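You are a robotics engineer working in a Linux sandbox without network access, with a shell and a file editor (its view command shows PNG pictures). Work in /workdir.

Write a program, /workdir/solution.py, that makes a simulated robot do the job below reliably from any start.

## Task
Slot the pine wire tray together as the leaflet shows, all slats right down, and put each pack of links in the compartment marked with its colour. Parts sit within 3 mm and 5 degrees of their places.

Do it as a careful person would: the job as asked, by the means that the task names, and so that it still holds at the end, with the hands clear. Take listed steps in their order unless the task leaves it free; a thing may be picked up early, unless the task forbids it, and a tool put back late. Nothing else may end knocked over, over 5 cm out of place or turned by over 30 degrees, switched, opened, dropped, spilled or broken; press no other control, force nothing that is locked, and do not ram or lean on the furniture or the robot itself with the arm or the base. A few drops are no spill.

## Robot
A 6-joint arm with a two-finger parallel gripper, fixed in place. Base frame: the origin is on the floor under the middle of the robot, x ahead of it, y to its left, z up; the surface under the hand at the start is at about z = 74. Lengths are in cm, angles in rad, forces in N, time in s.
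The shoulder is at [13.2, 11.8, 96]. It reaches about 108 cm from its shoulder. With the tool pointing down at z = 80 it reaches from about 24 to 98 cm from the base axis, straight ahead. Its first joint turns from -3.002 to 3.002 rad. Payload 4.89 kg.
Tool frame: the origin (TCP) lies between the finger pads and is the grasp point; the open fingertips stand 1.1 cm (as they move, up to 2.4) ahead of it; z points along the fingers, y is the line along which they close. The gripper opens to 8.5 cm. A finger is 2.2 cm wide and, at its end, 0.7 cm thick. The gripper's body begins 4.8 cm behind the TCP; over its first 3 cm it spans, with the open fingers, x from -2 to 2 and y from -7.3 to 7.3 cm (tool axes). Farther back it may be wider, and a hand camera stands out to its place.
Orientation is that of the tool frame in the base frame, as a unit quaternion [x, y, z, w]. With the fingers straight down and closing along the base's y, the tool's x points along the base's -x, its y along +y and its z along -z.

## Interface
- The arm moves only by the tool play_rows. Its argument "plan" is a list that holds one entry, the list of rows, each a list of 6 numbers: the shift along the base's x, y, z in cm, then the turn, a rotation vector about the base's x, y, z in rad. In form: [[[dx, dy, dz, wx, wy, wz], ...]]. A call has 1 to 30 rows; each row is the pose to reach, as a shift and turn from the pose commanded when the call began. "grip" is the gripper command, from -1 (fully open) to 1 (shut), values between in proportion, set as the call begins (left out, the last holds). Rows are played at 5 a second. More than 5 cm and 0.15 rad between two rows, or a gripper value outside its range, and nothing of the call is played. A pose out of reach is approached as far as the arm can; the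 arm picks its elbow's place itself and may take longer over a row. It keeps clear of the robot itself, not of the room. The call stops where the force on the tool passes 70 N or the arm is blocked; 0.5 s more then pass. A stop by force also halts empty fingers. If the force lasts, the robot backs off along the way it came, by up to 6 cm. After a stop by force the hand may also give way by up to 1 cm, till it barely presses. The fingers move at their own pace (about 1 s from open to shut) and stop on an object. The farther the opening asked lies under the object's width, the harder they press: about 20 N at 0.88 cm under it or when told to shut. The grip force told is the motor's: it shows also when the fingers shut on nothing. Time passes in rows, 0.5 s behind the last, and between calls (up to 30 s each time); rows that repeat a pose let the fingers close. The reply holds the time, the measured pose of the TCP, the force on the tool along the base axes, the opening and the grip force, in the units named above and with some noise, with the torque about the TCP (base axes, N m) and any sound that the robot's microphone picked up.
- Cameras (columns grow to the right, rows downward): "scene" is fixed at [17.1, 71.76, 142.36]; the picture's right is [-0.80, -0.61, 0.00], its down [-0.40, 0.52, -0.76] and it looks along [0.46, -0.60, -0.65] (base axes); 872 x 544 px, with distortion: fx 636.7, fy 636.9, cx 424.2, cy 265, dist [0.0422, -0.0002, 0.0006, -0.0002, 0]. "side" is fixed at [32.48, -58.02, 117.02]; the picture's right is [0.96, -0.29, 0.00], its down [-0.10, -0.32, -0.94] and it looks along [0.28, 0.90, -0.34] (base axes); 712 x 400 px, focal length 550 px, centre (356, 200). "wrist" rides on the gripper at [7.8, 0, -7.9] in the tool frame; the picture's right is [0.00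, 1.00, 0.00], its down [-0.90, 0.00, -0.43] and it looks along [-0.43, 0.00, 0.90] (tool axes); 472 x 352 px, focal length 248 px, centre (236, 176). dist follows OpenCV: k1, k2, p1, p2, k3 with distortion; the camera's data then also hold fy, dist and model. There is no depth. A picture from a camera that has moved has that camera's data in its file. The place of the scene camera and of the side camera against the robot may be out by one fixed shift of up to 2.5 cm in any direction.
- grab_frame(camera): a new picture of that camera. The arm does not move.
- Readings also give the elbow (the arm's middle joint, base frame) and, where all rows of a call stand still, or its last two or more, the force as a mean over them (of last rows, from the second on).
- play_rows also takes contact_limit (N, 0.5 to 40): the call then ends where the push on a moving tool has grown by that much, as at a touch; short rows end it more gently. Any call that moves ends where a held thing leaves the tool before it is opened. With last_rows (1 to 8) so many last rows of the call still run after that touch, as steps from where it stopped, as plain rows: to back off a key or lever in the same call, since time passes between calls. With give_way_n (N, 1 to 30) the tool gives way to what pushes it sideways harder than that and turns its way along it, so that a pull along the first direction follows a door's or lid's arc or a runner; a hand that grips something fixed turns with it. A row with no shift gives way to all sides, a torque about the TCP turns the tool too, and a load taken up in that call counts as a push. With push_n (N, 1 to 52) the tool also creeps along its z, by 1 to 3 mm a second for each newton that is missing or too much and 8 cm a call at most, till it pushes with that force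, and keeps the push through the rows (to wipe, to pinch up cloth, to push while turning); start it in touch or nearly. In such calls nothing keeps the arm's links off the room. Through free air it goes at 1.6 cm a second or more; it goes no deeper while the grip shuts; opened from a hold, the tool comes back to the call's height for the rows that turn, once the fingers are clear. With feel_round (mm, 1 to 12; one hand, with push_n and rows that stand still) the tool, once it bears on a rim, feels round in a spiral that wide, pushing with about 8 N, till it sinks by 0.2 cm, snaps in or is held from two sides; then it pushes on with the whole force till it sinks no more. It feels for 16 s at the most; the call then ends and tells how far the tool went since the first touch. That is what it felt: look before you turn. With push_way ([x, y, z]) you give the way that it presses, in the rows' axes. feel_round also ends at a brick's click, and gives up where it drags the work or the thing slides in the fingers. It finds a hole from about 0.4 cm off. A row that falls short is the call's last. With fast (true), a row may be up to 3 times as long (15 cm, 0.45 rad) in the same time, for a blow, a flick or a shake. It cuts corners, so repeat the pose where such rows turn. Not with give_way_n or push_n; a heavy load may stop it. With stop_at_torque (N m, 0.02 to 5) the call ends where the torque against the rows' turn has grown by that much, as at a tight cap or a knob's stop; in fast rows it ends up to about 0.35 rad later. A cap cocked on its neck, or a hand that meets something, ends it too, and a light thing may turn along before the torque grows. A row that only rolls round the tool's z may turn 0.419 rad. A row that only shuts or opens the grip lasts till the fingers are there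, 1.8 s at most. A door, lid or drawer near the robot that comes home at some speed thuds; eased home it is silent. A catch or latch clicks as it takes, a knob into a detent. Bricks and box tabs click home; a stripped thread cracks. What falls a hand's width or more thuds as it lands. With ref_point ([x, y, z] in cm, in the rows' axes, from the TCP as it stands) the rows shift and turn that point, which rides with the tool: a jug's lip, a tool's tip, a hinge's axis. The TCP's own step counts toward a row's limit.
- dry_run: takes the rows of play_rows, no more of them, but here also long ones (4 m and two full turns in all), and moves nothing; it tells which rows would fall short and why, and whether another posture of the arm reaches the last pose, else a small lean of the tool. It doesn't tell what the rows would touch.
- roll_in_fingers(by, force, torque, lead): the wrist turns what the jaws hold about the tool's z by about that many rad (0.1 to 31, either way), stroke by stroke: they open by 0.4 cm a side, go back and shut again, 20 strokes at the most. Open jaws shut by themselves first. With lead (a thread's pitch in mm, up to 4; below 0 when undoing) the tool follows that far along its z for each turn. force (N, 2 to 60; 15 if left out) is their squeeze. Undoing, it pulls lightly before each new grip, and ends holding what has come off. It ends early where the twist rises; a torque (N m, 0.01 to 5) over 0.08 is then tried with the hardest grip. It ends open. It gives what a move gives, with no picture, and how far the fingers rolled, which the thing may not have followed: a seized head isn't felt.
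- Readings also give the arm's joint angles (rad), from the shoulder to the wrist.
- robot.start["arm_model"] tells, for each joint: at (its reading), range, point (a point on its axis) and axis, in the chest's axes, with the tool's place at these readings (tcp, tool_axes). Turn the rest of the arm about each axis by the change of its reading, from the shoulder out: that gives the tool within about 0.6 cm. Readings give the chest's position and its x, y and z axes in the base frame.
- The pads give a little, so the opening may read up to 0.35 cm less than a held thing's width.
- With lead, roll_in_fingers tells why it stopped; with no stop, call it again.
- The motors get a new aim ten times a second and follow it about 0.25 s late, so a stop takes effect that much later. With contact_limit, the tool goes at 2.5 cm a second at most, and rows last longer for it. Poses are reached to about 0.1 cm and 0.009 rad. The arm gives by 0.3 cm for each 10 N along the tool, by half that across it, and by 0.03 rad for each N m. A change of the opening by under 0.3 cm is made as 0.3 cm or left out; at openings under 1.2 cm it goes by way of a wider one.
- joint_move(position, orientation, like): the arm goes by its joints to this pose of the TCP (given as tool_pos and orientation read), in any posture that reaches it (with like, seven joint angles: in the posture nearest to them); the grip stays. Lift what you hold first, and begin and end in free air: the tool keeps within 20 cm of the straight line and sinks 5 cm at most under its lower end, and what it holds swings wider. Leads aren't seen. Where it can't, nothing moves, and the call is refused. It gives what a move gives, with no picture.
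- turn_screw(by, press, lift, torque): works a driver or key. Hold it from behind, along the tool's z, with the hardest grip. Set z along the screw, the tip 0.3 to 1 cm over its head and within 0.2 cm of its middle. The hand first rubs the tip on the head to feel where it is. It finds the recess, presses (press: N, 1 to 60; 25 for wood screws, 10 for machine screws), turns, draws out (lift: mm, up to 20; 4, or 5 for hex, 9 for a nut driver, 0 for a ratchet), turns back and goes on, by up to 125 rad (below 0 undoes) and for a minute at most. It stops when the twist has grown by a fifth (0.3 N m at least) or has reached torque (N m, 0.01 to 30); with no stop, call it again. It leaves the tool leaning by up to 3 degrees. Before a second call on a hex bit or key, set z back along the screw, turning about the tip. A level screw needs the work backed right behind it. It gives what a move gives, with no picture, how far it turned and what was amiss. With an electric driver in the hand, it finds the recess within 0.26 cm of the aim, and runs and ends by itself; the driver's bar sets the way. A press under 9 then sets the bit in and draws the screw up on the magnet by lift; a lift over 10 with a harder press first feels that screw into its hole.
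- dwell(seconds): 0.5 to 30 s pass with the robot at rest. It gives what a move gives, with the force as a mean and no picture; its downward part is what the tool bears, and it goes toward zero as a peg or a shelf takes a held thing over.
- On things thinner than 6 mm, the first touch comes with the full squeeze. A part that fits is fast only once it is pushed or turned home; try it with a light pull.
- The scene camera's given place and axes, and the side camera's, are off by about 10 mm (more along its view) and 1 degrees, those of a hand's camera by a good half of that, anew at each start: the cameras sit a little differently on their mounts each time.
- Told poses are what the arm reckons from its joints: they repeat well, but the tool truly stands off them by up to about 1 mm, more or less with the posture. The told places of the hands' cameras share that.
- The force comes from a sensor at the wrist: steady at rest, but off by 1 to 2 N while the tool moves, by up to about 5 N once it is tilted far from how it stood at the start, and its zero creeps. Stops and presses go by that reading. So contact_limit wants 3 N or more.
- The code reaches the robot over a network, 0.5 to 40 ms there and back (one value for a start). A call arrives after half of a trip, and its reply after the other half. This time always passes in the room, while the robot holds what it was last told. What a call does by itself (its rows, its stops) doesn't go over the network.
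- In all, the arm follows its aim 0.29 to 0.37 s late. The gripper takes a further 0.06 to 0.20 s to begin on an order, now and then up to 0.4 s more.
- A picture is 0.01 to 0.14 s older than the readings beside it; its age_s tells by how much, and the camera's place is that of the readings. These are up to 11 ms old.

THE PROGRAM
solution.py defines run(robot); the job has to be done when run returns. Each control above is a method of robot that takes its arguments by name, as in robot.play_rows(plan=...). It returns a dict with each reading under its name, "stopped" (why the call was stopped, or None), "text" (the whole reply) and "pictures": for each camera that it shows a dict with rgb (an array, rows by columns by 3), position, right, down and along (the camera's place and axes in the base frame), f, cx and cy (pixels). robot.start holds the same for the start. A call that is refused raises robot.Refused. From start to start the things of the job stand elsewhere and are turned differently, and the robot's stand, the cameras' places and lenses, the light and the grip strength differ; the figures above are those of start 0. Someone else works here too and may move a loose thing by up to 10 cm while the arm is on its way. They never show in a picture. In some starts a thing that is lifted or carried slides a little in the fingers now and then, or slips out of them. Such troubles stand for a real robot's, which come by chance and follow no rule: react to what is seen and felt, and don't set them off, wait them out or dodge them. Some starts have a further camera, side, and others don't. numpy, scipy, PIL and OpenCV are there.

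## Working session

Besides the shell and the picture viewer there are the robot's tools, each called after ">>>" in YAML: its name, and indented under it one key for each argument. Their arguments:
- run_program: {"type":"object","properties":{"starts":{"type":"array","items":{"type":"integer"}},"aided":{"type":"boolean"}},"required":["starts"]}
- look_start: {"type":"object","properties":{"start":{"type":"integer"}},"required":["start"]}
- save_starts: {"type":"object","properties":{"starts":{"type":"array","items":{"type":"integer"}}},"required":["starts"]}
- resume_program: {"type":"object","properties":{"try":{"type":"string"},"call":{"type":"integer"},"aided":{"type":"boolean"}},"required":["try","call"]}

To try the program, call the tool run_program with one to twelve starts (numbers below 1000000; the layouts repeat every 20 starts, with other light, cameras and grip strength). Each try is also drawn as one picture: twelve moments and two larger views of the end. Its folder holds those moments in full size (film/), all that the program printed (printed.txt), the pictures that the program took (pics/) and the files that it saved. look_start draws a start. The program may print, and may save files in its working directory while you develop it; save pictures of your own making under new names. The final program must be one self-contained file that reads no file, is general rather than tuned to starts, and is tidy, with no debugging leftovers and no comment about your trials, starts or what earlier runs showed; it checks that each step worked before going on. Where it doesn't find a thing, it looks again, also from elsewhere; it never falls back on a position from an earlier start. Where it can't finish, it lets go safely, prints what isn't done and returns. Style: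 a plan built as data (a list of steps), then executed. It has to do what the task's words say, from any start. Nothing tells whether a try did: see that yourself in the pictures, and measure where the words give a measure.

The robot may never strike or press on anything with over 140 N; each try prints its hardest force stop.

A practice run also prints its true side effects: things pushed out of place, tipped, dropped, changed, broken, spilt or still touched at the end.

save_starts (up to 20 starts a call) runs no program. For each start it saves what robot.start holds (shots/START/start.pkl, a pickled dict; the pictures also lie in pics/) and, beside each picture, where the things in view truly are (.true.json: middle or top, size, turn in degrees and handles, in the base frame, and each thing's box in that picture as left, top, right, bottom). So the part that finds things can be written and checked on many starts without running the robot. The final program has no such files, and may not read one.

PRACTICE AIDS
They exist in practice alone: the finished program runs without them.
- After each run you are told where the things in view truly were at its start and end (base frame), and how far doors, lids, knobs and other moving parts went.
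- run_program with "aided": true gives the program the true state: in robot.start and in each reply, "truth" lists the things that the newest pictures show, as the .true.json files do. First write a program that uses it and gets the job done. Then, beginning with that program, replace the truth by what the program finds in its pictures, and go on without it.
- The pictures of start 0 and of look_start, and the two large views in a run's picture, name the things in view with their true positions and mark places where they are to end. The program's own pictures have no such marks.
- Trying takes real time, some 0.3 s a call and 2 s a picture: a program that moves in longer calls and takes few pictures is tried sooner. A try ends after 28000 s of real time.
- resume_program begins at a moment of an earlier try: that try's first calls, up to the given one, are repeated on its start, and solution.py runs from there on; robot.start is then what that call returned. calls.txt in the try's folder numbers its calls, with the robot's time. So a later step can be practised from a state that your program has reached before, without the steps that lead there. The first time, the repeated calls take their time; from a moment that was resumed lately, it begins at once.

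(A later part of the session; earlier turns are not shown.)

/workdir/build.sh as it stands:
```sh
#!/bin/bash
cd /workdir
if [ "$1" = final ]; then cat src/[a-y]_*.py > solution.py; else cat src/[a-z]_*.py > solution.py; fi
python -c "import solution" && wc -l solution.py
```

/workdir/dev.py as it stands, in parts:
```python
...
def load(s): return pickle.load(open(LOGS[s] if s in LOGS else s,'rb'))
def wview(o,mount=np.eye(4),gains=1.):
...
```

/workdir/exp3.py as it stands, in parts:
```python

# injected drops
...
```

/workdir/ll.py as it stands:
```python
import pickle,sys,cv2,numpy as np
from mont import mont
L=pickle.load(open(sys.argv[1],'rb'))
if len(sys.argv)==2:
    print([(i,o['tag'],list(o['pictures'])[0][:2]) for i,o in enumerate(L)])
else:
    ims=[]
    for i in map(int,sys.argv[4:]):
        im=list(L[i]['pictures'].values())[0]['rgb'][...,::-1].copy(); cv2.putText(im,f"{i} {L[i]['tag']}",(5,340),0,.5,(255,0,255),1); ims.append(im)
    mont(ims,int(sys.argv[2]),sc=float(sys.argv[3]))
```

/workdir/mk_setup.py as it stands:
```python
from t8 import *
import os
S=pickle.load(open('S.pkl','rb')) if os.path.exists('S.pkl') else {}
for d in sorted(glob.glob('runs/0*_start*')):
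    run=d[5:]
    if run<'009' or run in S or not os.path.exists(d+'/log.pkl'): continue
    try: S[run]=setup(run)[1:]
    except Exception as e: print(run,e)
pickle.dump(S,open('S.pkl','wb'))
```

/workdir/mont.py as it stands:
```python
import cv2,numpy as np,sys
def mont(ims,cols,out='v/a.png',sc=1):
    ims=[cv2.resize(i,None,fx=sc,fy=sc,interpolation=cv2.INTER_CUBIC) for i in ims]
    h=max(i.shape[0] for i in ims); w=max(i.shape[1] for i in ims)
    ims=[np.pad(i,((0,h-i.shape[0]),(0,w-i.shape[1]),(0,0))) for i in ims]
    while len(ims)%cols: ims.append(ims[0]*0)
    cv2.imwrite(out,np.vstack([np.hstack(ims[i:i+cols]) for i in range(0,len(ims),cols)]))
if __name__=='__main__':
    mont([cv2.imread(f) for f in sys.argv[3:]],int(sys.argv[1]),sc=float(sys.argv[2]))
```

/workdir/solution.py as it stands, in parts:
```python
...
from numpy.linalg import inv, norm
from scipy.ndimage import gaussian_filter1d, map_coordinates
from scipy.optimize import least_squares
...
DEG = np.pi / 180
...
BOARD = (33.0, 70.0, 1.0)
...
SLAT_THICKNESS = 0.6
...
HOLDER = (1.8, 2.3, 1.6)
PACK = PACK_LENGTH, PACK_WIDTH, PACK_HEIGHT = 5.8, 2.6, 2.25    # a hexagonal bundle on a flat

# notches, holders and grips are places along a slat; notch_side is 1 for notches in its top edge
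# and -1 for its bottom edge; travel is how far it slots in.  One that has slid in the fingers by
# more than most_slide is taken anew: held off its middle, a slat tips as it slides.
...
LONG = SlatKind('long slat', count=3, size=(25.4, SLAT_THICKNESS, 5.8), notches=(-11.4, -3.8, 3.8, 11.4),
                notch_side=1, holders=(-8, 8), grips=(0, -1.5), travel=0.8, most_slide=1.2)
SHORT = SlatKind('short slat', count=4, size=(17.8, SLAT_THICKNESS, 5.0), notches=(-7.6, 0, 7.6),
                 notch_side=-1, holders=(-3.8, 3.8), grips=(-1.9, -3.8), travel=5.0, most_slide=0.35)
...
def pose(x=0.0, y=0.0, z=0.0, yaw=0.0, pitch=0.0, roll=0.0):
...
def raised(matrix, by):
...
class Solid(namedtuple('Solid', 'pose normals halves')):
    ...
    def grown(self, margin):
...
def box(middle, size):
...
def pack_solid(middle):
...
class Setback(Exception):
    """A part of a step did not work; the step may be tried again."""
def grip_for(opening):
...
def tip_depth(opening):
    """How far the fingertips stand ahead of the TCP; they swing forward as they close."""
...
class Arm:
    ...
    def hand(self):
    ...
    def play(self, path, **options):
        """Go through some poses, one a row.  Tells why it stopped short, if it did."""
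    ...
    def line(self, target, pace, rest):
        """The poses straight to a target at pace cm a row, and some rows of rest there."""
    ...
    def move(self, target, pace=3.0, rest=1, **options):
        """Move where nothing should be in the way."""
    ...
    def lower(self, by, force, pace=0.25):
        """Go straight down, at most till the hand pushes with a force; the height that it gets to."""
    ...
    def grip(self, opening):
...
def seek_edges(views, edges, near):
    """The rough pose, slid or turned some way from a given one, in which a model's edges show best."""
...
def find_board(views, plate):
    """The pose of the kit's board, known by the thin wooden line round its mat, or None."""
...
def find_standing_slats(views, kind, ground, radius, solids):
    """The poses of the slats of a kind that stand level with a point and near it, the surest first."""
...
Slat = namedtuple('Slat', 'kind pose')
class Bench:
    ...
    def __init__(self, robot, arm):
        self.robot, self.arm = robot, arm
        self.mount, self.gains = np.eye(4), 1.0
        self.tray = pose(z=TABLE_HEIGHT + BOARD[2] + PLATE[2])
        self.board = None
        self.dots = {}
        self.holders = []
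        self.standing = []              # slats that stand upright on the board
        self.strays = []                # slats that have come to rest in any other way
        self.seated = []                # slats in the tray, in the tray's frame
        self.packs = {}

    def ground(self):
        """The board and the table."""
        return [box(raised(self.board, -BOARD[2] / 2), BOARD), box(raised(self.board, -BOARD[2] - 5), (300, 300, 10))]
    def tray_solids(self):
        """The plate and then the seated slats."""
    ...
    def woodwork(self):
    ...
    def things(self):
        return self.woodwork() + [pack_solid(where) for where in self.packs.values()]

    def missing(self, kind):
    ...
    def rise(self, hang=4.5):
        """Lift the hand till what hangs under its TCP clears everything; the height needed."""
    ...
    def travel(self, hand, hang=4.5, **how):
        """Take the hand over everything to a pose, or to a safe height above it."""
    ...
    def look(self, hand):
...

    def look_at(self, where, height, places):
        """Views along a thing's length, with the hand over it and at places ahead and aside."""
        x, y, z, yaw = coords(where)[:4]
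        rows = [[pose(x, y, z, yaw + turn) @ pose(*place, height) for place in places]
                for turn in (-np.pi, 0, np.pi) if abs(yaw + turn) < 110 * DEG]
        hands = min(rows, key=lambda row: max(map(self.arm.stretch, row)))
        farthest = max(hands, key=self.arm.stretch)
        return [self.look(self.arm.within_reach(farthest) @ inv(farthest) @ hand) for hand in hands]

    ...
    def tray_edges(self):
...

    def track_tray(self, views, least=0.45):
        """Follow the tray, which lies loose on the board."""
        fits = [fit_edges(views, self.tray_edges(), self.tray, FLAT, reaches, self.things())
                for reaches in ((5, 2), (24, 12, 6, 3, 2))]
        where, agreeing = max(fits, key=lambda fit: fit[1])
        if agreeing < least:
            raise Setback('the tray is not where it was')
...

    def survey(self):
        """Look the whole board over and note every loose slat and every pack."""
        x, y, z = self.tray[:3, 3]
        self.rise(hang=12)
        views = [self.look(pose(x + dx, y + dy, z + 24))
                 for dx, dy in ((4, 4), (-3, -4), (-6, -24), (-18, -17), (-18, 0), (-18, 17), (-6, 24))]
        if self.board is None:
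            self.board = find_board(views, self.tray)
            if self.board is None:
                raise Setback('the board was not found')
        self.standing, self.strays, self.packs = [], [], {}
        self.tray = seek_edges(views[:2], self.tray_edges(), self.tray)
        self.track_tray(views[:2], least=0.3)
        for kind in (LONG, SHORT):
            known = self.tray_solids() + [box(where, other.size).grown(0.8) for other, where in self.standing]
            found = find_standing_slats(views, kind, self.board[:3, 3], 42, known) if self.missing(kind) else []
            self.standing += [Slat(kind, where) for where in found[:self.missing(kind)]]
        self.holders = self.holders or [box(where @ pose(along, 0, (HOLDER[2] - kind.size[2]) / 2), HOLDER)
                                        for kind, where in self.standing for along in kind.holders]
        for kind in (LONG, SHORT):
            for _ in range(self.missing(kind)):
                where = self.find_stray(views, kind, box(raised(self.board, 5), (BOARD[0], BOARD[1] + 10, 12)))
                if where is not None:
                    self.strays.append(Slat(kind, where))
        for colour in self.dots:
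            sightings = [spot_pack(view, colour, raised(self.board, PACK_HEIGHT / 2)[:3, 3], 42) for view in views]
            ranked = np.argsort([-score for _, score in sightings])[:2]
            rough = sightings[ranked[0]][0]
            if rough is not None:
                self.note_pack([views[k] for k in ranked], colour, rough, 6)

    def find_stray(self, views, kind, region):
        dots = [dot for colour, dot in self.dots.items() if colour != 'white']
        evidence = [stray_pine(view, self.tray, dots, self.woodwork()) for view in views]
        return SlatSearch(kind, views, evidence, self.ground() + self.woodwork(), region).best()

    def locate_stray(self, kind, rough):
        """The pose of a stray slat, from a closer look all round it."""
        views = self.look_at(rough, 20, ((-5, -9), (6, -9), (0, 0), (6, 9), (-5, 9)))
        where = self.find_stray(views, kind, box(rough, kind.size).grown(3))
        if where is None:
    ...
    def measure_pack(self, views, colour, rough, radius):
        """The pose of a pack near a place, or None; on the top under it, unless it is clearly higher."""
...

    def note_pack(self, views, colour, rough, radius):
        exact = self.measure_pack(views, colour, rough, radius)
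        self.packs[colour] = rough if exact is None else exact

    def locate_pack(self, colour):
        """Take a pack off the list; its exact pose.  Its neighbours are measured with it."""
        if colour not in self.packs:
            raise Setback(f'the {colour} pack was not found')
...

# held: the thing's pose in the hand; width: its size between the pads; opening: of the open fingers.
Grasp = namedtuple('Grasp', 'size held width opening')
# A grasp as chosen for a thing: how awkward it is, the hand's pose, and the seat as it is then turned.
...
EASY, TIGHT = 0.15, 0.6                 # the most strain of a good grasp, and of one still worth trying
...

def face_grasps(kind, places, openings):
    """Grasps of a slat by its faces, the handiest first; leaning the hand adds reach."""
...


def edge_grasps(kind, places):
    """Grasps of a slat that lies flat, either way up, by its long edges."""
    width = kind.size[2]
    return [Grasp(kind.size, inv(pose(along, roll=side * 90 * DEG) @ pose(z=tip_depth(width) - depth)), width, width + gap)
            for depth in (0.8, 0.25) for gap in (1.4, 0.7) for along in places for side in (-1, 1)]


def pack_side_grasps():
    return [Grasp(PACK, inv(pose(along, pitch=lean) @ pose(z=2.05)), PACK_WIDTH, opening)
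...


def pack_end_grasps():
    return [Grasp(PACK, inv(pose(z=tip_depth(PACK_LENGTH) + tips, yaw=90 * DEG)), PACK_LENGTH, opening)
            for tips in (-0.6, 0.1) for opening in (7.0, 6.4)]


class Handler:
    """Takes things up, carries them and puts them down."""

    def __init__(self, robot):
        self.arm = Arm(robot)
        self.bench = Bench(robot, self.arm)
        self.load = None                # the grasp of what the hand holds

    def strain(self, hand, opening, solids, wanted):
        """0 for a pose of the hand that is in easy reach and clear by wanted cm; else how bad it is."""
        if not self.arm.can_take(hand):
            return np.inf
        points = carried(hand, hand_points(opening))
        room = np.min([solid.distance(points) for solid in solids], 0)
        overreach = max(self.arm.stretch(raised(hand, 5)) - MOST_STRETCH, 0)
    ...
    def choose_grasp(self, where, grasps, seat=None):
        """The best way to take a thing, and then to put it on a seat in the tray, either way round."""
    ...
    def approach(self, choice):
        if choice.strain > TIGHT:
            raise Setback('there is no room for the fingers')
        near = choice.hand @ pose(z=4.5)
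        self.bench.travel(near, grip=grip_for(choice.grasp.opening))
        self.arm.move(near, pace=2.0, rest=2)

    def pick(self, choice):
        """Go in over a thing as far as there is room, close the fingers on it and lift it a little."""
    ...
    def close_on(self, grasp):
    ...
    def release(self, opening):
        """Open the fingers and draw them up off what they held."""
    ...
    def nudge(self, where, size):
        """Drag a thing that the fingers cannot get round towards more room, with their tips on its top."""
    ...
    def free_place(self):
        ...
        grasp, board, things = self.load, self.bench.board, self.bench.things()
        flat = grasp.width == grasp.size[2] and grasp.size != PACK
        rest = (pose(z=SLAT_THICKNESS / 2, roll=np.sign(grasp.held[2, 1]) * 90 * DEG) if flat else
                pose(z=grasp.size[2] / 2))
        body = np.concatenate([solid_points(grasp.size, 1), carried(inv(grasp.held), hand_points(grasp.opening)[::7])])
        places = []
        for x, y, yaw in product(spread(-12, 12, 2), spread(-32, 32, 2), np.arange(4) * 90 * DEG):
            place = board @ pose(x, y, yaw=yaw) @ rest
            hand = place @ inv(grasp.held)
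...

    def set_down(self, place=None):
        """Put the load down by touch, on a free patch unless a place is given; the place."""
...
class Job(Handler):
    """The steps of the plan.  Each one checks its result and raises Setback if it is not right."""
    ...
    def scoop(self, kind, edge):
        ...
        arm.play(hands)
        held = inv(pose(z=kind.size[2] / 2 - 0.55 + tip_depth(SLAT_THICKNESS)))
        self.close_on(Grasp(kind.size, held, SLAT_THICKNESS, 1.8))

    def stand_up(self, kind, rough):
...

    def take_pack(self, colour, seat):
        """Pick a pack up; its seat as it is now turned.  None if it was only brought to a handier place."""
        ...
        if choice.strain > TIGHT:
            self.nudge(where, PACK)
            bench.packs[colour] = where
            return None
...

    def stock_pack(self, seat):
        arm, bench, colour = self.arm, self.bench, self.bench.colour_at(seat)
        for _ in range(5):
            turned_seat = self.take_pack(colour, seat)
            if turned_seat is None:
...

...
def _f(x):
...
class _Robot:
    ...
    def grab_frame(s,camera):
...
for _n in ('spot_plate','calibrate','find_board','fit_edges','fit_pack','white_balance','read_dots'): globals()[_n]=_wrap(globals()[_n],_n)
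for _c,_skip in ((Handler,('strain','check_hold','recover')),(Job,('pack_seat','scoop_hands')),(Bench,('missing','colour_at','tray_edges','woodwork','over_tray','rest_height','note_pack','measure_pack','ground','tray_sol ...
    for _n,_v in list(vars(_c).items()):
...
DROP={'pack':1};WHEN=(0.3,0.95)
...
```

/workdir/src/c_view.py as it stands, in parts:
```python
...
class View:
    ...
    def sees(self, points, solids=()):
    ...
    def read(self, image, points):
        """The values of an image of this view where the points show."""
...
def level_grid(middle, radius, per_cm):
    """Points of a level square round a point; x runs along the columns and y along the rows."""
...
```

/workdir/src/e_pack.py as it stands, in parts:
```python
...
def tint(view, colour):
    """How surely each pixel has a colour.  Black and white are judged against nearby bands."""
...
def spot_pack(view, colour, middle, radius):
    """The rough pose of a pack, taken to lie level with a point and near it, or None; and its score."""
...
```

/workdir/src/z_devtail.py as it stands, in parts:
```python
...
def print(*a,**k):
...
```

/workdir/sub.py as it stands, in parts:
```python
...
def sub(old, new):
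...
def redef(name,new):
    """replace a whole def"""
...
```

```bash
cd /workdir && awk '/>> nudge/{f=1;n=0;c++} f&&c>=1&&c<=60{ if ($0 ~ /nudge|push|STOP/) print; n++} /= locate_pack/{if(f&&c<=60)print; f=0}' runs/014_start8/out.txt | cut -c1-130 | head -40; awk '/INJECTED/{c++} c==3{print; n++} n>200{exit}' runs/014_start1/out.txt | grep "black" | cut -c1-140 | head
```

```text
>> nudge <76.57 18.38 76.11|60.2 0.0 0.0> (5.80 2.60 2.25)
      #467 t=976.3 <76.59 18.34 79.64|0.2 0.1 0.3> F[-0.1, -0.7, 0.9] M[0.08, -0.05, 0.01] w0.0 {'cont': 4} STOP 2: the force on t
      #468 t=980.0 <73.58 18.38 78.86|0.2 0.1 0.0> F[0.2, -1.0, 0.3] M[0.14, 0.04, 0.01] w0.0 {'push': 4} 
   = locate_pack green <76.57 18.36 76.11|60.2 0.0 0.0>
>> nudge <76.57 18.36 76.11|60.2 0.0 0.0> (5.80 2.60 2.25)
      #475 t=996.4 <76.62 18.35 79.62|-0.1 -0.1 -0.1> F[0.3, -0.2, 0.9] M[0.01, 0.02, 0.02] w0.0 {'cont': 4} STOP 2: the force on 
      #476 t=1000.1 <73.58 18.34 78.87|-0.1 -0.1 -0.1> F[-0.4, -0.2, 0.1] M[0.03, -0.05, 0.02] w0.0 {'push': 4} 
   = locate_pack green <76.57 18.37 76.11|60.1 0.0 0.0>
>> nudge <76.57 18.37 76.11|60.1 0.0 0.0> (5.80 2.60 2.25)
      #483 t=1016.5 <76.57 18.36 79.63|0.1 -0.0 0.2> F[0.2, -0.1, 0.2] M[0.0, 0.02, 0.02] w0.0 {'cont': 4} STOP 2: the force on th
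      #484 t=1020.2 <73.56 18.37 78.86|0.1 -0.0 0.3> F[0.4, -0.4, 0.5] M[0.05, 0.07, 0.03] w0.0 {'push': 4} 
   = locate_pack green <76.57 18.37 76.11|60.3 0.0 0.0>
>> nudge <76.57 18.37 76.11|60.3 0.0 0.0> (5.80 2.60 2.25)
      #491 t=1035.9 <76.61 18.37 79.66|-0.1 0.2 -0.0> F[0.3, 0.1, 0.8] M[-0.01, 0.07, 0.01] w0.0 {'cont': 4} STOP 2: the force on 
      #492 t=1039.6 <73.59 18.36 78.81|-0.1 0.2 -0.0> F[0.0, -0.1, 0.0] M[0.01, 0.01, 0.02] w0.0 {'push': 4} 
   = locate_pack green <76.57 18.36 76.11|60.2 0.0 0.0>
>> nudge <76.57 18.36 76.11|60.2 0.0 0.0> (5.80 2.60 2.25)
      #499 t=1055.5 <76.60 18.37 79.66|0.1 -0.5 -0.3> F[0.0, -0.5, 0.5] M[0.06, -0.03, 0.0] w0.0 {'cont': 4} STOP 2: the force on 
      #500 t=1059.2 <73.59 18.36 78.83|0.1 0.0 -0.1> F[0.6, -0.2, 0.2] M[0.03, 0.08, 0.0] w0.0 {'push': 4} 
   = locate_pack green <76.58 18.37 76.11|60.1 0.0 0.0>
>> nudge <76.58 18.37 76.11|60.1 0.0 0.0> (5.80 2.60 2.25)
      #522 t=1111.9 <76.61 18.35 79.67|-0.1 -0.2 0.0> F[0.0, -0.1, 1.0] M[-0.01, -0.01, 0.03] w0.0 {'cont': 4} STOP 2: the force o
      #523 t=1115.6 <73.54 18.35 78.84|-0.1 -0.2 0.0> F[0.2, -0.4, -0.2] M[0.05, 0.03, 0.01] w0.0 {'push': 4} 
   = locate_pack green <76.57 18.36 76.11|60.2 0.0 0.0>
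>> nudge <76.57 18.36 76.11|60.2 0.0 0.0> (5.80 2.60 2.25)
      #530 t=1132.1 <76.58 18.40 79.65|0.0 0.5 0.0> F[0.4, 0.2, 1.2] M[-0.03, 0.07, 0.01] w0.0 {'cont': 4} STOP 2: the force on th
      #531 t=1135.8 <73.62 18.42 78.90|0.0 0.2 0.0> F[0.8, -0.3, -0.2] M[0.03, 0.11, 0.01] w0.0 {'push': 4} 
   = locate_pack green <76.58 18.36 76.11|60.2 0.0 0.0>
>> nudge <76.58 18.36 76.11|60.2 0.0 0.0> (5.80 2.60 2.25)
      #538 t=1152.3 <76.51 18.32 79.65|0.3 -0.3 0.1> F[0.5, -0.3, 1.0] M[0.06, 0.02, 0.01] w0.0 {'cont': 4} STOP 2: the force on t
      #539 t=1156.0 <73.57 18.35 78.99|-0.2 -0.1 -0.2> F[0.4, 0.1, -0.2] M[-0.02, 0.06, 0.0] w0.0 {'push': 4} 
   = locate_pack green <76.58 18.34 76.11|60.1 0.0 0.0>
>> nudge <76.58 18.34 76.11|60.1 0.0 0.0> (5.80 2.60 2.25)
      #546 t=1172.3 <76.59 18.39 79.66|0.1 -0.1 0.3> F[0.5, -0.2, 0.5] M[0.02, 0.08, 0.0] w0.0 {'cont': 4} STOP 2: the force on th
      #547 t=1176.0 <73.58 18.34 78.92|0.1 -0.1 0.3> F[-0.1, -0.7, -0.1] M[0.09, -0.01, 0.01] w0.0 {'push': 4} 
   = locate_pack green <76.57 18.37 76.11|60.1 0.0 0.0>
>> nudge <76.57 18.37 76.11|60.1 0.0 0.0> (5.80 2.60 2.25)
      #554 t=1192.3 <76.55 18.41 79.64|0.3 -0.1 -0.0> F[0.2, -0.5, 0.6] M[0.05, 0.03, 0.01] w0.0 {'cont': 4} STOP 2: the force on 
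      #555 t=1196.0 <73.54 18.37 78.87|0.3 -0.1 -0.0> F[0.1, -0.6, 0.2] M[0.08, 0.01, 0.01] w0.0 {'push': 4} 
   = locate_pack green <76.58 18.35 76.11|60.2 0.0 0.0>
   packs {red:<76.92 28.68 77.43|-89.4 0.0 0.0> yellow:<57.49 13.51 76.03|-1.7 0.0 0.0> green:<57.46 8.49 76.03|-0.4 0.0 0.0> black:<57.39 1
>> take_pack black <3.80 -7.60 1.12|90.0 0.0 0.0>
>> locate_pack black
!! locate_pack the black pack is not where it was
!! take_pack the black pack is not where it was
!! stock_pack the black pack is not where it was
   packs {red:<76.93 28.69 77.43|-88.7 0.0 0.0> yellow:<57.53 13.50 76.03|-1.2 0.0 0.0> green:<57.45 8.48 76.03|-0.1 0.0 0.0> black:<57.39 1
>> take_pack black <3.80 -7.60 1.12|90.0 0.0 0.0>
>> locate_pack black
!! locate_pack the black pack is not where it was
```

```bash
cd /workdir && python ll.py runs/014_start2/log.pkl 3 1 180 181 184 109 110 149
```

```text
(no output)
```

View /workdir/v/a.png

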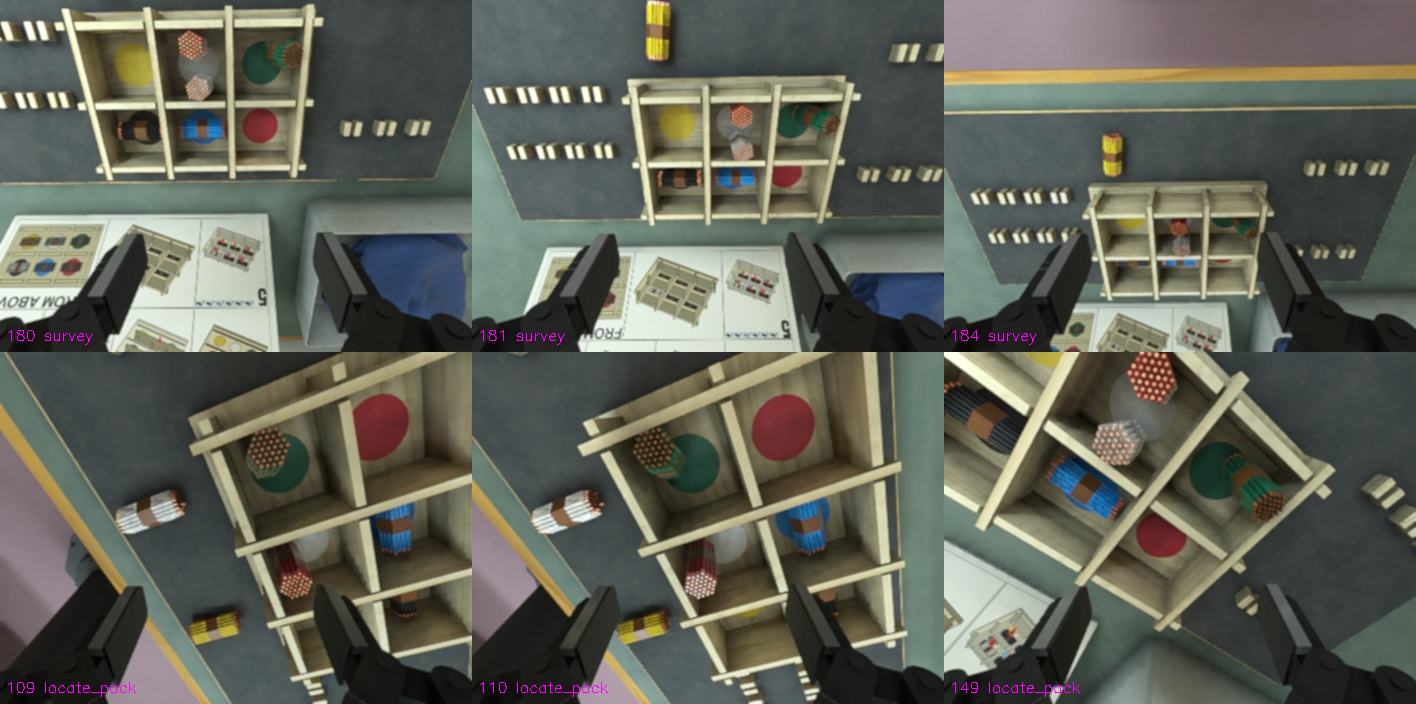

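```bash
cd /workdir && cat exp_head.py | head -30; cat > exp4.py <<'EOF'

def _run(robot):
    job=Job(robot); arm=job.arm; b=job.bench
    b.rise(12); robot.grab_frame(camera='scene')
    t=[t for t in _S['truth'] if 'floor' in t['name']][0]
    T=pose(t['centre'][0],t['centre'][1],76.4,(t['yaw']+90)*DEG); print(_f(T))
    for w in (4.2,4.6,5.0,5.3):
        h=T@pose(-3.8,0,8.5,90*DEG)
        b.travel(h,grip=grip_for(w)); arm.move(h,rest=2)
        z=arm.lower(6,3,pace=0.2)
        print(w,arm.opening,'tips',round(z-tip_depth(w)-76.4,2),arm.reading['contact_force'])
        arm.grip(3); arm.move(h)
    # shut fingers sideways against a wall, at several depths
    for d in (0.4,1.2,2.2,3.2):
        h=T@pose(-3.8,0,5-d+tip_depth(0),90*DEG)
        b.travel(h,grip=grip_for(0)); arm.move(h,rest=2)
        arm.play(arm.line(pose(3.2)@h,0.1,1),contact_limit=3)
        print(d,'half thickness',round(T[0,3]-.3-arm.hand[0,3],2),arm.reading['contact_force'])
        arm.move(h)
EOF
./build.sh; cat exp4.py >> solution.py
```

```text
import numpy as np, pickle, time
from scipy.spatial.transform import Rotation as Rot
DOWN = Rot.from_quat([0,1,0,0])
def ori(yaw=0., pitch=0., roll=0.):
    "deg; yaw about base z; pitch about tool y; roll about tool x"
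    return Rot.from_euler('z',yaw,degrees=True)*DOWN*Rot.from_euler('y',pitch,degrees=True)*Rot.from_euler('x',roll,degrees=True)
class Arm:
    def __init__(s, robot):
        s.r=robot; s.last=robot.start; s.sync(); s.log=[]; s.tag=""
    def sync(s):
        s.p=np.array(s.last['tool_pos'],float); s.R=Rot.from_quat(s.last['orientation'])
    def go(s,p=None,R=None,step=4.,turn=.14,hold=1,show=False,**kw):
        p=s.p if p is None else np.array(p,float); R=s.R if R is None else R
        while True:
            d=p-s.p; w=(R*s.R.inv()).as_rotvec()
            n=max(1,int(np.ceil(max(np.linalg.norm(d)/step,np.linalg.norm(w)/turn))))
            m=min(n,30-hold)
            rows=[list(map(float,np.r_[d,w]*k/n)) for k in range(1,m+1)]
            if m==n: rows+= [rows[-1]]*hold
            s.last=s.r.play_rows(plan=[rows],**kw)
            if show: print(s.last['text'])
            if s.last['stopped']:
                print('STOP',s.last['stopped']); s.sync(); return s.last
            s.p=s.p+d*m/n; s.R=Rot.from_rotvec(w*m/n)*s.R
            if m==n: return s.last
    def st(s,tag=''):
        l=s.last
        print(tag,'t',l['t'],'cmd',np.round(s.p,2),'err',np.round(np.array(l['tool_pos'])-s.p,2),'rot',np.round((Rot.from_quat(l['orientation'])*s.R.inv()).as_rotvec(),3),'F',l['contact_force'],'M',l['moment'],'w',l['grip_width'],l['gripper_force'])
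    def snap(s,cam='wrist'):
        o=s.r.grab_frame(camera=cam); o["tool"]=s.last; o["tag"]=s.tag; s.log.append(o); return o
1415 solution.py
```

>>> resume_program:
  try: "006_start7"
  call: 231
  aided: true

```text
start 7: the program ran to its end; ended at 464 s after 48 calls; force stops 0; side effects: links white is still touched; picture: runs/015_start7/film.png
truly, at the start (base frame, cm): long notched slat middle [69.5, 46.0, 77.9], turned 0.0 degrees; long notched slat middle [69.5, 50.5, 77.9], turned 0.0 degrees; long notched slat middle [69.5, 55.0, 77.9], turned 0.0 degrees; short notched slat middle [69.5, 8.0, 77.5], turned -90.0 degrees; short notched slat middle [69.5, 4.0, 77.5], turned -90.0 degrees; short notched slat middle [69.5, 0.0, 77.5], turned -90.0 degrees; short notched slat middle [69.5, -4.0, 77.5], turned -90.0 degrees; red link pack middle [57.5, 23.5, 76.1], turned 0.0 degrees; blue link pack middle [51.3, 40.5, 75.7], turned -151.0 degrees; black link pack middle [57.5, 28.5, 76.1], turned 0.0 degrees; green link pack middle [52.3, 14.0, 75.9], turned -163.0 degrees; white link pack middle [57.5, 33.5, 76.1], turned 0.0 degrees; yellow link pack middle [50.0, 20.1, 75.1], turned 89.0 degrees; white face plate middle [79.0, -44.5, 75.7], turned -90.0 degrees
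truly, at the end (base frame, cm): long notched slat middle [80.7, 26.0, 78.5], turned 90.0 degrees; long notched slat middle [73.1, 26.0, 78.5], turned 90.0 degrees; long notched slat middle [65.5, 26.0, 78.5], turned 90.0 degrees; short notched slat middle [73.1, 37.4, 78.9], turned -90.0 degrees; short notched slat middle [73.1, 14.6, 78.9], turned -90.0 degrees; short notched slat middle [73.1, 29.8, 78.9], turned -90.0 degrees; short notched slat middle [73.1, 22.2, 78.9], turned -90.0 degrees; red link pack middle [76.8, 33.6, 77.5], turned 90.0 degrees; blue link pack middle [77.0, 26.2, 77.5], turned -92.0 degrees; black link pack middle [76.7, 18.3, 77.5], turned 91.0 degrees; green link pack middle [69.2, 33.7, 77.5], turned -90.0 degrees; white link pack middle [69.3, 26.0, 77.5], turned 89.0 degrees; yellow link pack middle [69.2, 18.3, 77.5], turned 90.0 degrees; tray kit board middle [69.5, 26.0, 75.3], turned -90.0 degrees; grooved pine floor middle [73.0, 26.0, 75.7], turned -90.0 degrees; wire tray leaflet middle [101.3, 10.5, 87.3], turned -81.0 degrees
<73.00 26.00 76.40|0.0 0.0 0.0>
4.2 4.14 tips 1.19 [0.6, 0.5, 0.6]
4.6 4.56 tips 4.07 [0.7, 0.0, -0.5]
5.0 5.05 tips 4.38 [0.9, 0.3, 0.5]
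5.3 5.36 tips 4.42 [1.0, 0.2, 0.4]
0.4 half thickness 0.39 [-1.7, 0.4, -1.3]
1.2 half thickness 1.08 [-0.6, 0.1, -0.1]
2.2 half thickness 1.1 [-0.7, -0.1, 0.0]
3.2 half thickness 3.04 [0.7, -0.7, 0.4]
sim t 464.5 pics 1 real 81
```

```bash
cd /workdir && cat > t14.py <<'EOF'
from dev import *
S=pickle.load(open('S.pkl','rb'))
def dotted(view,grid):
    plan=np.float32(np.log(view.read(view.rgb[...,0],grid)+30))
    fine=cv2.GaussianBlur(plan,(0,0),0.8)
    xx,yy,xy=(cv2.Sobel(fine,-1,*o) for o in ((2,0),(0,2),(1,1)))
    return cv2.blur(np.tanh(np.sqrt(np.maximum(xx*yy-xy**2,0))*K),(19,19))*view.sees(grid)
K=8
ims=[]
for run,kss in (('014_start2',((180,181),(109,110),(148,149))),('014_start1',((146,147),(153,154))),('014_start13',((70,71),(77,78))),('014_start8',((71,72),(78,79)))):
    L=load(f'runs/{run}/log.pkl'); mount,plate,g=S[run]
    for ks in kss:
        vs=[wview(L[k],mount,g) for k in ks]
        grid=level_grid(plate[:3,3]+(0,0,5.8),14,12)
        sc=np.min([dotted(v,grid) for v in vs],0)
        pk=(sc==cv2.dilate(sc,np.ones((25,25))))&(sc>0.02)
        o=np.argsort(-sc[pk])[:5]
        T=[t['centre'] for t in L[ks[0]]['truth'] if 'pack' in t['name'] and 79<t['centre'][2]<80]
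        print(run,ks,L[ks[0]]['tag'],T,[(round(float(s),2),*p[:2].round(1).tolist()) for s,p in zip(sc[pk][o],grid[pk][o])])
EOF
python mk_setup.py; python t14.py
```

```text
015_start7 'NoneType' object has no attribute 'group'
014_start2 (180, 181) survey [[72.5, 31.2, 79.3], [73.3, 40.2, 79.5], [76.6, 31.5, 79.3]] [(0.28, 73.2, 40.2), (0.26, 78.2, 28.6), (0.26, 70.4, 19.3), (0.26, 70.8, 42.6), (0.24, 77.9, 19.4)]
014_start2 (109, 110) locate_pack [[72.5, 31.2, 79.3], [73.3, 40.2, 79.5]] [(0.39, 73.4, 41.4), (0.33, 72.6, 31.6), (0.3, 70.3, 42.5), (0.28, 66.3, 39.7), (0.28, 64.0, 39.5)]
014_start2 (148, 149) locate_pack [[72.5, 31.2, 79.3], [73.3, 40.2, 79.5], [76.6, 31.5, 79.3]] [(0.37, 72.5, 31.0), (0.35, 73.3, 40.4), (0.33, 76.8, 31.8), (0.31, 80.2, 31.8), (0.31, 80.3, 26.5)]
014_start1 (146, 147) survey [[67.2, 31.1, 79.3], [67.1, 28.3, 79.3]] [(0.4, 67.3, 31.2), (0.39, 67.1, 28.9), (0.38, 66.7, 27.9), (0.3, 80.6, 10.1), (0.29, 80.4, 17.5)]
014_start1 (153, 154) locate_pack [[67.2, 31.1, 79.3], [67.1, 28.3, 79.3]] [(0.41, 66.7, 31.2), (0.39, 67.2, 28.2), (0.3, 74.7, 27.1), (0.3, 72.4, 26.2), (0.28, 79.9, 25.4)]
014_start13 (70, 71) survey [[82.4, 14.7, 79.5]] [(0.25, 70.6, 4.3), (0.25, 78.0, 27.8), (0.24, 78.5, 13.4), (0.24, 81.4, 14.5), (0.24, 78.1, 4.3)]
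014_start13 (77, 78) locate_pack [[82.4, 14.7, 79.5]] [(0.4, 82.5, 13.3), (0.3, 86.0, 12.4), (0.28, 85.9, 5.2), (0.27, 78.4, 5.2), (0.26, 78.7, 12.3)]
014_start8 (71, 72) survey [[86.7, 20.3, 79.3]] [(0.39, 86.7, 20.6), (0.34, 90.6, 25.0), (0.34, 90.6, 28.0), (0.32, 81.1, 15.5), (0.31, 75.6, 15.9)]
014_start8 (78, 79) locate_pack [[86.7, 20.3, 79.3]] [(0.3, 77.6, 12.3), (0.24, 80.2, 15.0), (0.22, 80.2, 22.2), (0.21, 81.1, 16.8), (0.19, 83.7, 15.8)]
```

```bash
cd /workdir && cat > t15.py <<'EOF'
from dev import *
S=pickle.load(open('S.pkl','rb'))
ims=[];i2=[]
for run,ks in (('014_start2',(109,149)),('014_start1',(153,)),('014_start13',(77,)),('014_start8',(78,79))):
    L=load(f'runs/{run}/log.pkl'); mount,plate,g=S[run]
    for k in ks:
        v=wview(L[k],mount,g)
        for t in L[k]['truth']:
            if 'pack' in t['name'] and 79<t['centre'][2]<80:
                grid=level_grid(np.r_[t['centre'][:2],plate[2,3]+5.8],2.6,24)
                ims.append(np.dstack([v.read(v.rgb[...,c],grid) for c in (2,1,0)]).astype(np.uint8))
                i2.append(np.dstack(3*[v.read(tint(v,'band'),grid)*255]).astype(np.uint8))
cv2.imwrite('v/a.png',np.vstack([np.hstack(ims),np.hstack(i2)]))
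EOF
python t15.py
```

```text
(no output)
```

View /workdir/v/a.png

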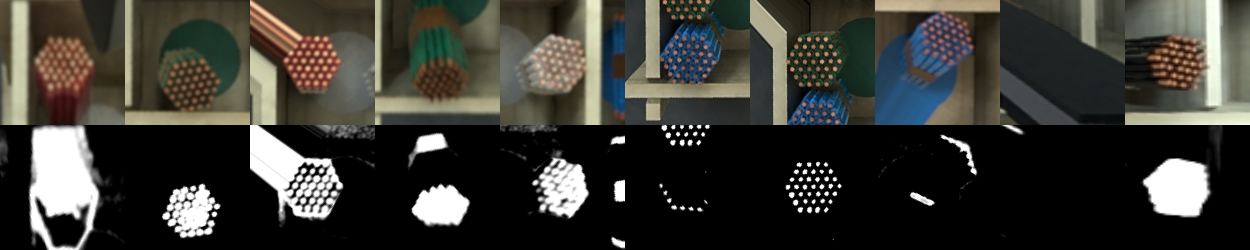

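```bash
cd /workdir && python - <<'EOF'
s=open('t14.py').read()
i=s.index('def dotted'); j=s.index('K=8')
s=s[:i]+'''def dotted(view,grid,per_cm=12):
    plan=np.log(view.read(view.rgb[...,0],grid)+30)
    fine=np.tanh(25*(plan-cv2.GaussianBlur(plan,(0,0),1.3)))*view.sees(grid)
    waves=[np.exp(2j*np.pi*(grid@(np.cos(a),np.sin(a),0))/PITCH) for a in np.arange(0,180,10)*DEG]
    strength=np.array([abs(gaussian_filter(fine*wave,0.5*per_cm)) for wave in waves])
    return strength.reshape(3,6,*plan.shape).min(0).max(0)
from scipy.ndimage import gaussian_filter
PITCH=float(sys.argv[1])
'''+s[j:].replace('np.min([dotted','np.mean([dotted').replace('[:5]','[:4]')
open('t14.py','w').write(s)
EOF
time python t14.py 0.33
```

```text
014_start2 (180, 181) survey [[72.5, 31.2, 79.3], [73.3, 40.2, 79.5], [76.6, 31.5, 79.3]] [(0.14, 72.6, 31.1), (0.07, 76.5, 31.5), (0.03, 73.3, 40.5), (0.03, 73.5, 41.8)]
014_start2 (109, 110) locate_pack [[72.5, 31.2, 79.3], [73.3, 40.2, 79.5]] [(0.21, 73.4, 40.7), (0.17, 72.7, 31.2), (0.03, 68.5, 39.2), (0.03, 63.9, 39.9)]
014_start2 (148, 149) locate_pack [[72.5, 31.2, 79.3], [73.3, 40.2, 79.5], [76.6, 31.5, 79.3]] [(0.24, 72.4, 31.4), (0.21, 76.5, 31.7), (0.05, 74.1, 41.3), (0.04, 79.7, 29.5)]
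014_start1 (146, 147) survey [[67.2, 31.1, 79.3], [67.1, 28.3, 79.3]] [(0.24, 67.2, 28.2), (0.21, 67.2, 30.9), (0.04, 79.6, 10.9), (0.04, 72.7, 33.0)]
014_start1 (153, 154) locate_pack [[67.2, 31.1, 79.3], [67.1, 28.3, 79.3]] [(0.25, 67.2, 28.4), (0.23, 67.2, 31.0), (0.03, 71.5, 25.7), (0.03, 75.6, 30.8)]
014_start13 (70, 71) survey [[82.4, 14.7, 79.5]] [(0.03, 83.0, 13.8), (0.02, 70.7, 4.1), (0.02, 70.7, 26.8), (0.02, 70.8, 19.5)]
014_start13 (77, 78) locate_pack [[82.4, 14.7, 79.5]] [(0.14, 82.7, 14.2), (0.04, 79.8, 2.0), (0.03, 85.2, 5.8), (0.03, 79.9, 4.0)]
014_start8 (71, 72) survey [[86.7, 20.3, 79.3]] [(0.24, 86.6, 20.3), (0.04, 76.4, 31.8), (0.04, 87.5, 12.0), (0.03, 81.8, 38.0)]
014_start8 (78, 79) locate_pack [[86.7, 20.3, 79.3]] [(0.06, 74.0, 12.0), (0.04, 76.6, 12.0), (0.03, 77.5, 17.0), (0.03, 74.0, 15.1)]
real	0m9.438s
user	0m10.553s
sys	0m0.887s
```

```bash
cd /workdir && cat >> src/e_pack.py <<'EOF'
def find_upended_packs(views, floor, radius):
    """The middles of the packs that stand on end near a point, known by the lattice of their links' ends."""
    per_cm = 12
    grid = level_grid(np.add(floor, (0, 0, PACK_LENGTH)), radius, per_cm)
    waves = [np.exp(2j * np.pi * grid @ (np.cos(a), np.sin(a), 0) / LINK_ROWS) for a in np.arange(0, 180, 10) * DEG]
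    scores = 0
    for view in views:
        plan = np.log(view.read(view.rgb[..., 0], grid) + 30)
        grain = np.tanh(25 * (plan - gaussian_filter(plan, 1.3))) * view.sees(grid)
        strengths = np.array([abs(gaussian_filter(grain * wave, per_cm / 2)) for wave in waves])
        scores = np.maximum(scores, strengths.reshape(3, -1, *plan.shape).min(0).max(0))
    peaks = (scores == cv2.dilate(scores, np.ones((41, 41)))) & (scores > 0.12)
    return [raised(pose(*top), -PACK_LENGTH / 2) for top in grid[peaks]]


EOF
python - <<'EOF'
from sub import *
sub('import gaussian_filter1d,','import gaussian_filter, gaussian_filter1d,')
sub('''a hexagonal bundle on a flat
''','''a hexagonal bundle on a flat
UPENDED_PACK = (PACK_WIDTH, PACK_WIDTH, PACK_LENGTH)
LINK_ROWS = 0.33                        # spacing of the rows of links in a pack
''')
sub('''        self.packs = {}

''','''        self.packs = {}
        self.upended = []               # packs that stand on end

''')
sub('''        return self.woodwork() + [pack_solid(where) for where in self.packs.values()]
''','''        return (self.woodwork() + [pack_solid(where) for where in self.packs.values()]
                + [box(where, UPENDED_PACK) for where in self.upended])
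''')
redef('survey','''
    def survey(self):
        """Look the whole board over and note the tray, every loose slat and every pack."""
        self.rise(hang=12)
        views = self.look_round(24, ((4, 4), (-3, -4), (-6, -24), (-18, -17), (-18, 0), (-18, 17), (-6, 24)))
        if self.board is None:
            self.board = find_board(views, self.tray)
            if self.board is None:
                raise Setback('the board was not found')
        self.standing, self.strays, self.packs, self.upended = [], [], {}, []
        self.tray = seek_edges(views[:2], self.tray_edges(), self.tray)
        self.track_tray(views[:2])
        self.note_slats(views)
        self.note_packs(views)

    def note_slats(self, views):
        for kind in (LONG, SHORT):
            known = self.tray_solids() + [box(where, other.size).grown(0.8) for other, where in self.standing]
            found = find_standing_slats(views, kind, self.board[:3, 3], 42, known) if self.missing(kind) else []
            self.standing += [Slat(kind, where) for where in found[:self.missing(kind)]]
        self.holders = self.holders or [box(where @ pose(along, 0, (HOLDER[2] - kind.size[2]) / 2), HOLDER)
                                        for kind, where in self.standing for along in kind.holders]
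        for kind in (LONG, SHORT):
            for _ in range(self.missing(kind)):
                where = self.find_stray(views, kind, box(raised(self.board, 5), (BOARD[0], BOARD[1] + 10, 12)))
                if where is not None:
                    self.strays.append(Slat(kind, where))

    def note_packs(self, views):
        measured = 0
        for colour in self.dots:
            sightings = [spot_pack(view, colour, raised(self.board, PACK_HEIGHT / 2)[:3, 3], 42) for view in views]
            ranked = np.argsort([-score for _, score in sightings])[:2]
            rough = sightings[ranked[0]][0]
            if rough is not None:
                measured += self.note_pack([views[k] for k in ranked], colour, rough, 8)
        if measured < len(self.dots) and len(self.seated) == LONG.count + SHORT.count:
            views = self.look_round(14, ((-1, 9), (11, 9), (11, 0), (-1, 0), (-1, -9), (11, -9)))
            self.upended = find_upended_packs(views, self.tray[:3, 3], 16)
''')
redef('note_pack','''
    def note_pack(self, views, colour, rough, radius):
        """Note a pack's pose; whether the views gave it exactly."""
        exact = self.measure_pack(views, colour, rough, radius)
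        self.packs[colour] = rough if exact is None else exact
        return exact is not None
''')
sub('''    def look_at(self, where''','''    def look_round(self, height, places):
        """Views with the hand at some places round the middle of the tray."""
        return [self.look(pose(*self.tray[:3, 3]) @ pose(*place, height)) for place in places]

    def look_at(self, where''')
sub("def track_tray(self, views, least=0.45):","def track_tray(self, views):")
sub("if agreeing < least:","if agreeing < 0.35:")
sub("'look','look_at',","'look','look_round','note_slats','note_packs','look_at',")
sub('''# held: the thing's pose in the hand; width: its size between the pads; opening: of the open fingers.
Grasp = namedtuple('Grasp', 'size held width opening')''','''# held: the thing's pose in the hand; width: its size between the pads; opening: of the open fingers;
# rest: its pose over a point of the board when it is put down there.
Grasp = namedtuple('Grasp', 'size held width opening rest')''')
redef('face_grasps','''
def face_grasp(kind, hand, opening):
    return Grasp(kind.size, inv(hand), SLAT_THICKNESS, opening, pose(z=kind.size[2] / 2))


def face_grasps(kind, places, openings):
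    """Grasps of a slat by its faces, the handiest first; leaning the hand adds reach."""
    return [face_grasp(kind, pose(along, 0, kind.size[2] / 2 - 0.9, pitch=lean), opening)
            for lean in LEANS for along in places for opening in openings]
''')
redef('edge_grasps','''
def edge_grasps(kind, places):
    """Grasps of a slat that lies flat, either way up, by its long edges."""
    width = kind.size[2]
    return [Grasp(kind.size, inv(pose(along, roll=roll) @ pose(z=tip_depth(width) - depth)), width, width + gap,
                  pose(z=SLAT_THICKNESS / 2, roll=-roll))
            for depth in (0.8, 0.25) for gap in (1.4, 0.7) for along in places for roll in (-90 * DEG, 90 * DEG)]
''')
redef('pack_side_grasps','''
def pack_grasp(hand, width, opening):
    return Grasp(PACK, inv(hand), width, opening, pose(z=PACK_HEIGHT / 2))


def pack_side_grasps():
    return [pack_grasp(pose(along, pitch=lean) @ pose(z=2.05), PACK_WIDTH, opening)
            for lean in LEANS[:7] for along in (0, -0.8, 0.8) for opening in (3.6, 3.1)]
''')
redef('pack_end_grasps','''
def pack_end_grasps():
    return [pack_grasp(pose(z=tip_depth(PACK_LENGTH) + tips, yaw=90 * DEG), PACK_LENGTH, opening)
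            for tips in (-0.6, 0.1, 0.5) for opening in (7.0, 6.4)]


def pack_sweeps():
    """Ways to get one finger behind a pack's shoulder, so that closing draws the pack away from there."""
    return [pack_grasp(pose(along, 0.75 + 0.58 * depth, PACK_HEIGHT / 2 - depth, roll=roll * DEG)
                       @ pose(0, -opening / 2, tip_depth(opening)), 2.0, opening)
            for opening in (6.5, 4.1) for depth in (0.7, 0.4, 0.15) for roll in (0, 12) for along in (0, -2, 2)]


def upended_grasps():
    """Grasps of a pack that stands on end; it is put down leaning, so that it lies down."""
    return [Grasp(UPENDED_PACK, inv(pose(z=PACK_LENGTH / 2 + tip_depth(PACK_WIDTH) - depth, yaw=yaw)), 2.5, opening,
                  pose(z=PACK_LENGTH / 2, pitch=40 * DEG) @ pose(yaw=-yaw))
            for depth in (1.5, 0.6) for opening in (4.4, 3.6) for yaw in np.arange(0, 180, 30) * DEG]
''')
redef('nudge','''
    def sweep(self, choice):
        """Go down beside a thing by touch and close the fingers, only to shift it."""
        self.approach(choice)
        self.arm.move(raised(choice.hand, 1.2), pace=1.0, contact_limit=6)
        self.arm.lower(1.2, 3, pace=0.15)
        self.arm.grip(choice.grasp.width)
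        self.release(3.4)
''')
sub('''        flat = grasp.width == grasp.size[2] and grasp.size != PACK
        rest = (pose(z=SLAT_THICKNESS / 2, roll=np.sign(grasp.held[2, 1]) * 90 * DEG) if flat else
                pose(z=grasp.size[2] / 2))
''','')
sub("pose(x, y, yaw=yaw) @ rest","pose(x, y, yaw=yaw) @ grasp.rest")
sub('''        held = inv(pose(z=kind.size[2] / 2 - 0.55 + tip_depth(SLAT_THICKNESS)))
        self.close_on(Grasp(kind.size, held, SLAT_THICKNESS, 1.8))
''','''        self.close_on(face_grasp(kind, pose(z=kind.size[2] / 2 - 0.55 + tip_depth(SLAT_THICKNESS)), 1.8))
''')
sub('''        if choice.strain > TIGHT:
            self.nudge(where, kind.size)
            bench.strays.append(Slat(kind, where))
            return
''','')
sub("            self.nudge(where, PACK)\n","            self.sweep(self.choose_grasp(where, pack_sweeps()))\n")
sub('''        for _ in range(5):
            turned_seat''','''        for _ in range(len(bench.upended)):
            self.lay_down()
        for _ in range(5):
            turned_seat''')
sub('''    def take_pack(self''','''    def lay_down(self):
        """Take a pack that stands on end, if one still does, and lay it on the board."""
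        if self.bench.upended:
            choice = self.choose_grasp(self.bench.upended.pop(), upended_grasps())
            self.approach(choice)
            self.pick(choice)
            self.set_down()
            self.bench.survey()

    def take_pack(self''')
EOF
./build.sh; (echo "DROP={'long':1,'short':1};WHEN=(0.15,0.95)"; cat exp3.py) >> solution.py
```

```text
1461 solution.py
```

```bash
cd /workdir && cat >> exp3.py <<'EOF'
_bp=build_plan
def build_plan(): return [s for s in _bp() if 'pack' in DROP or 'pack' not in s.what]
EOF
./build.sh; (echo "DROP={'long':1,'short':1};WHEN=(0.15,0.95)"; cat exp3.py) >> solution.py
```

```text
1461 solution.py
```

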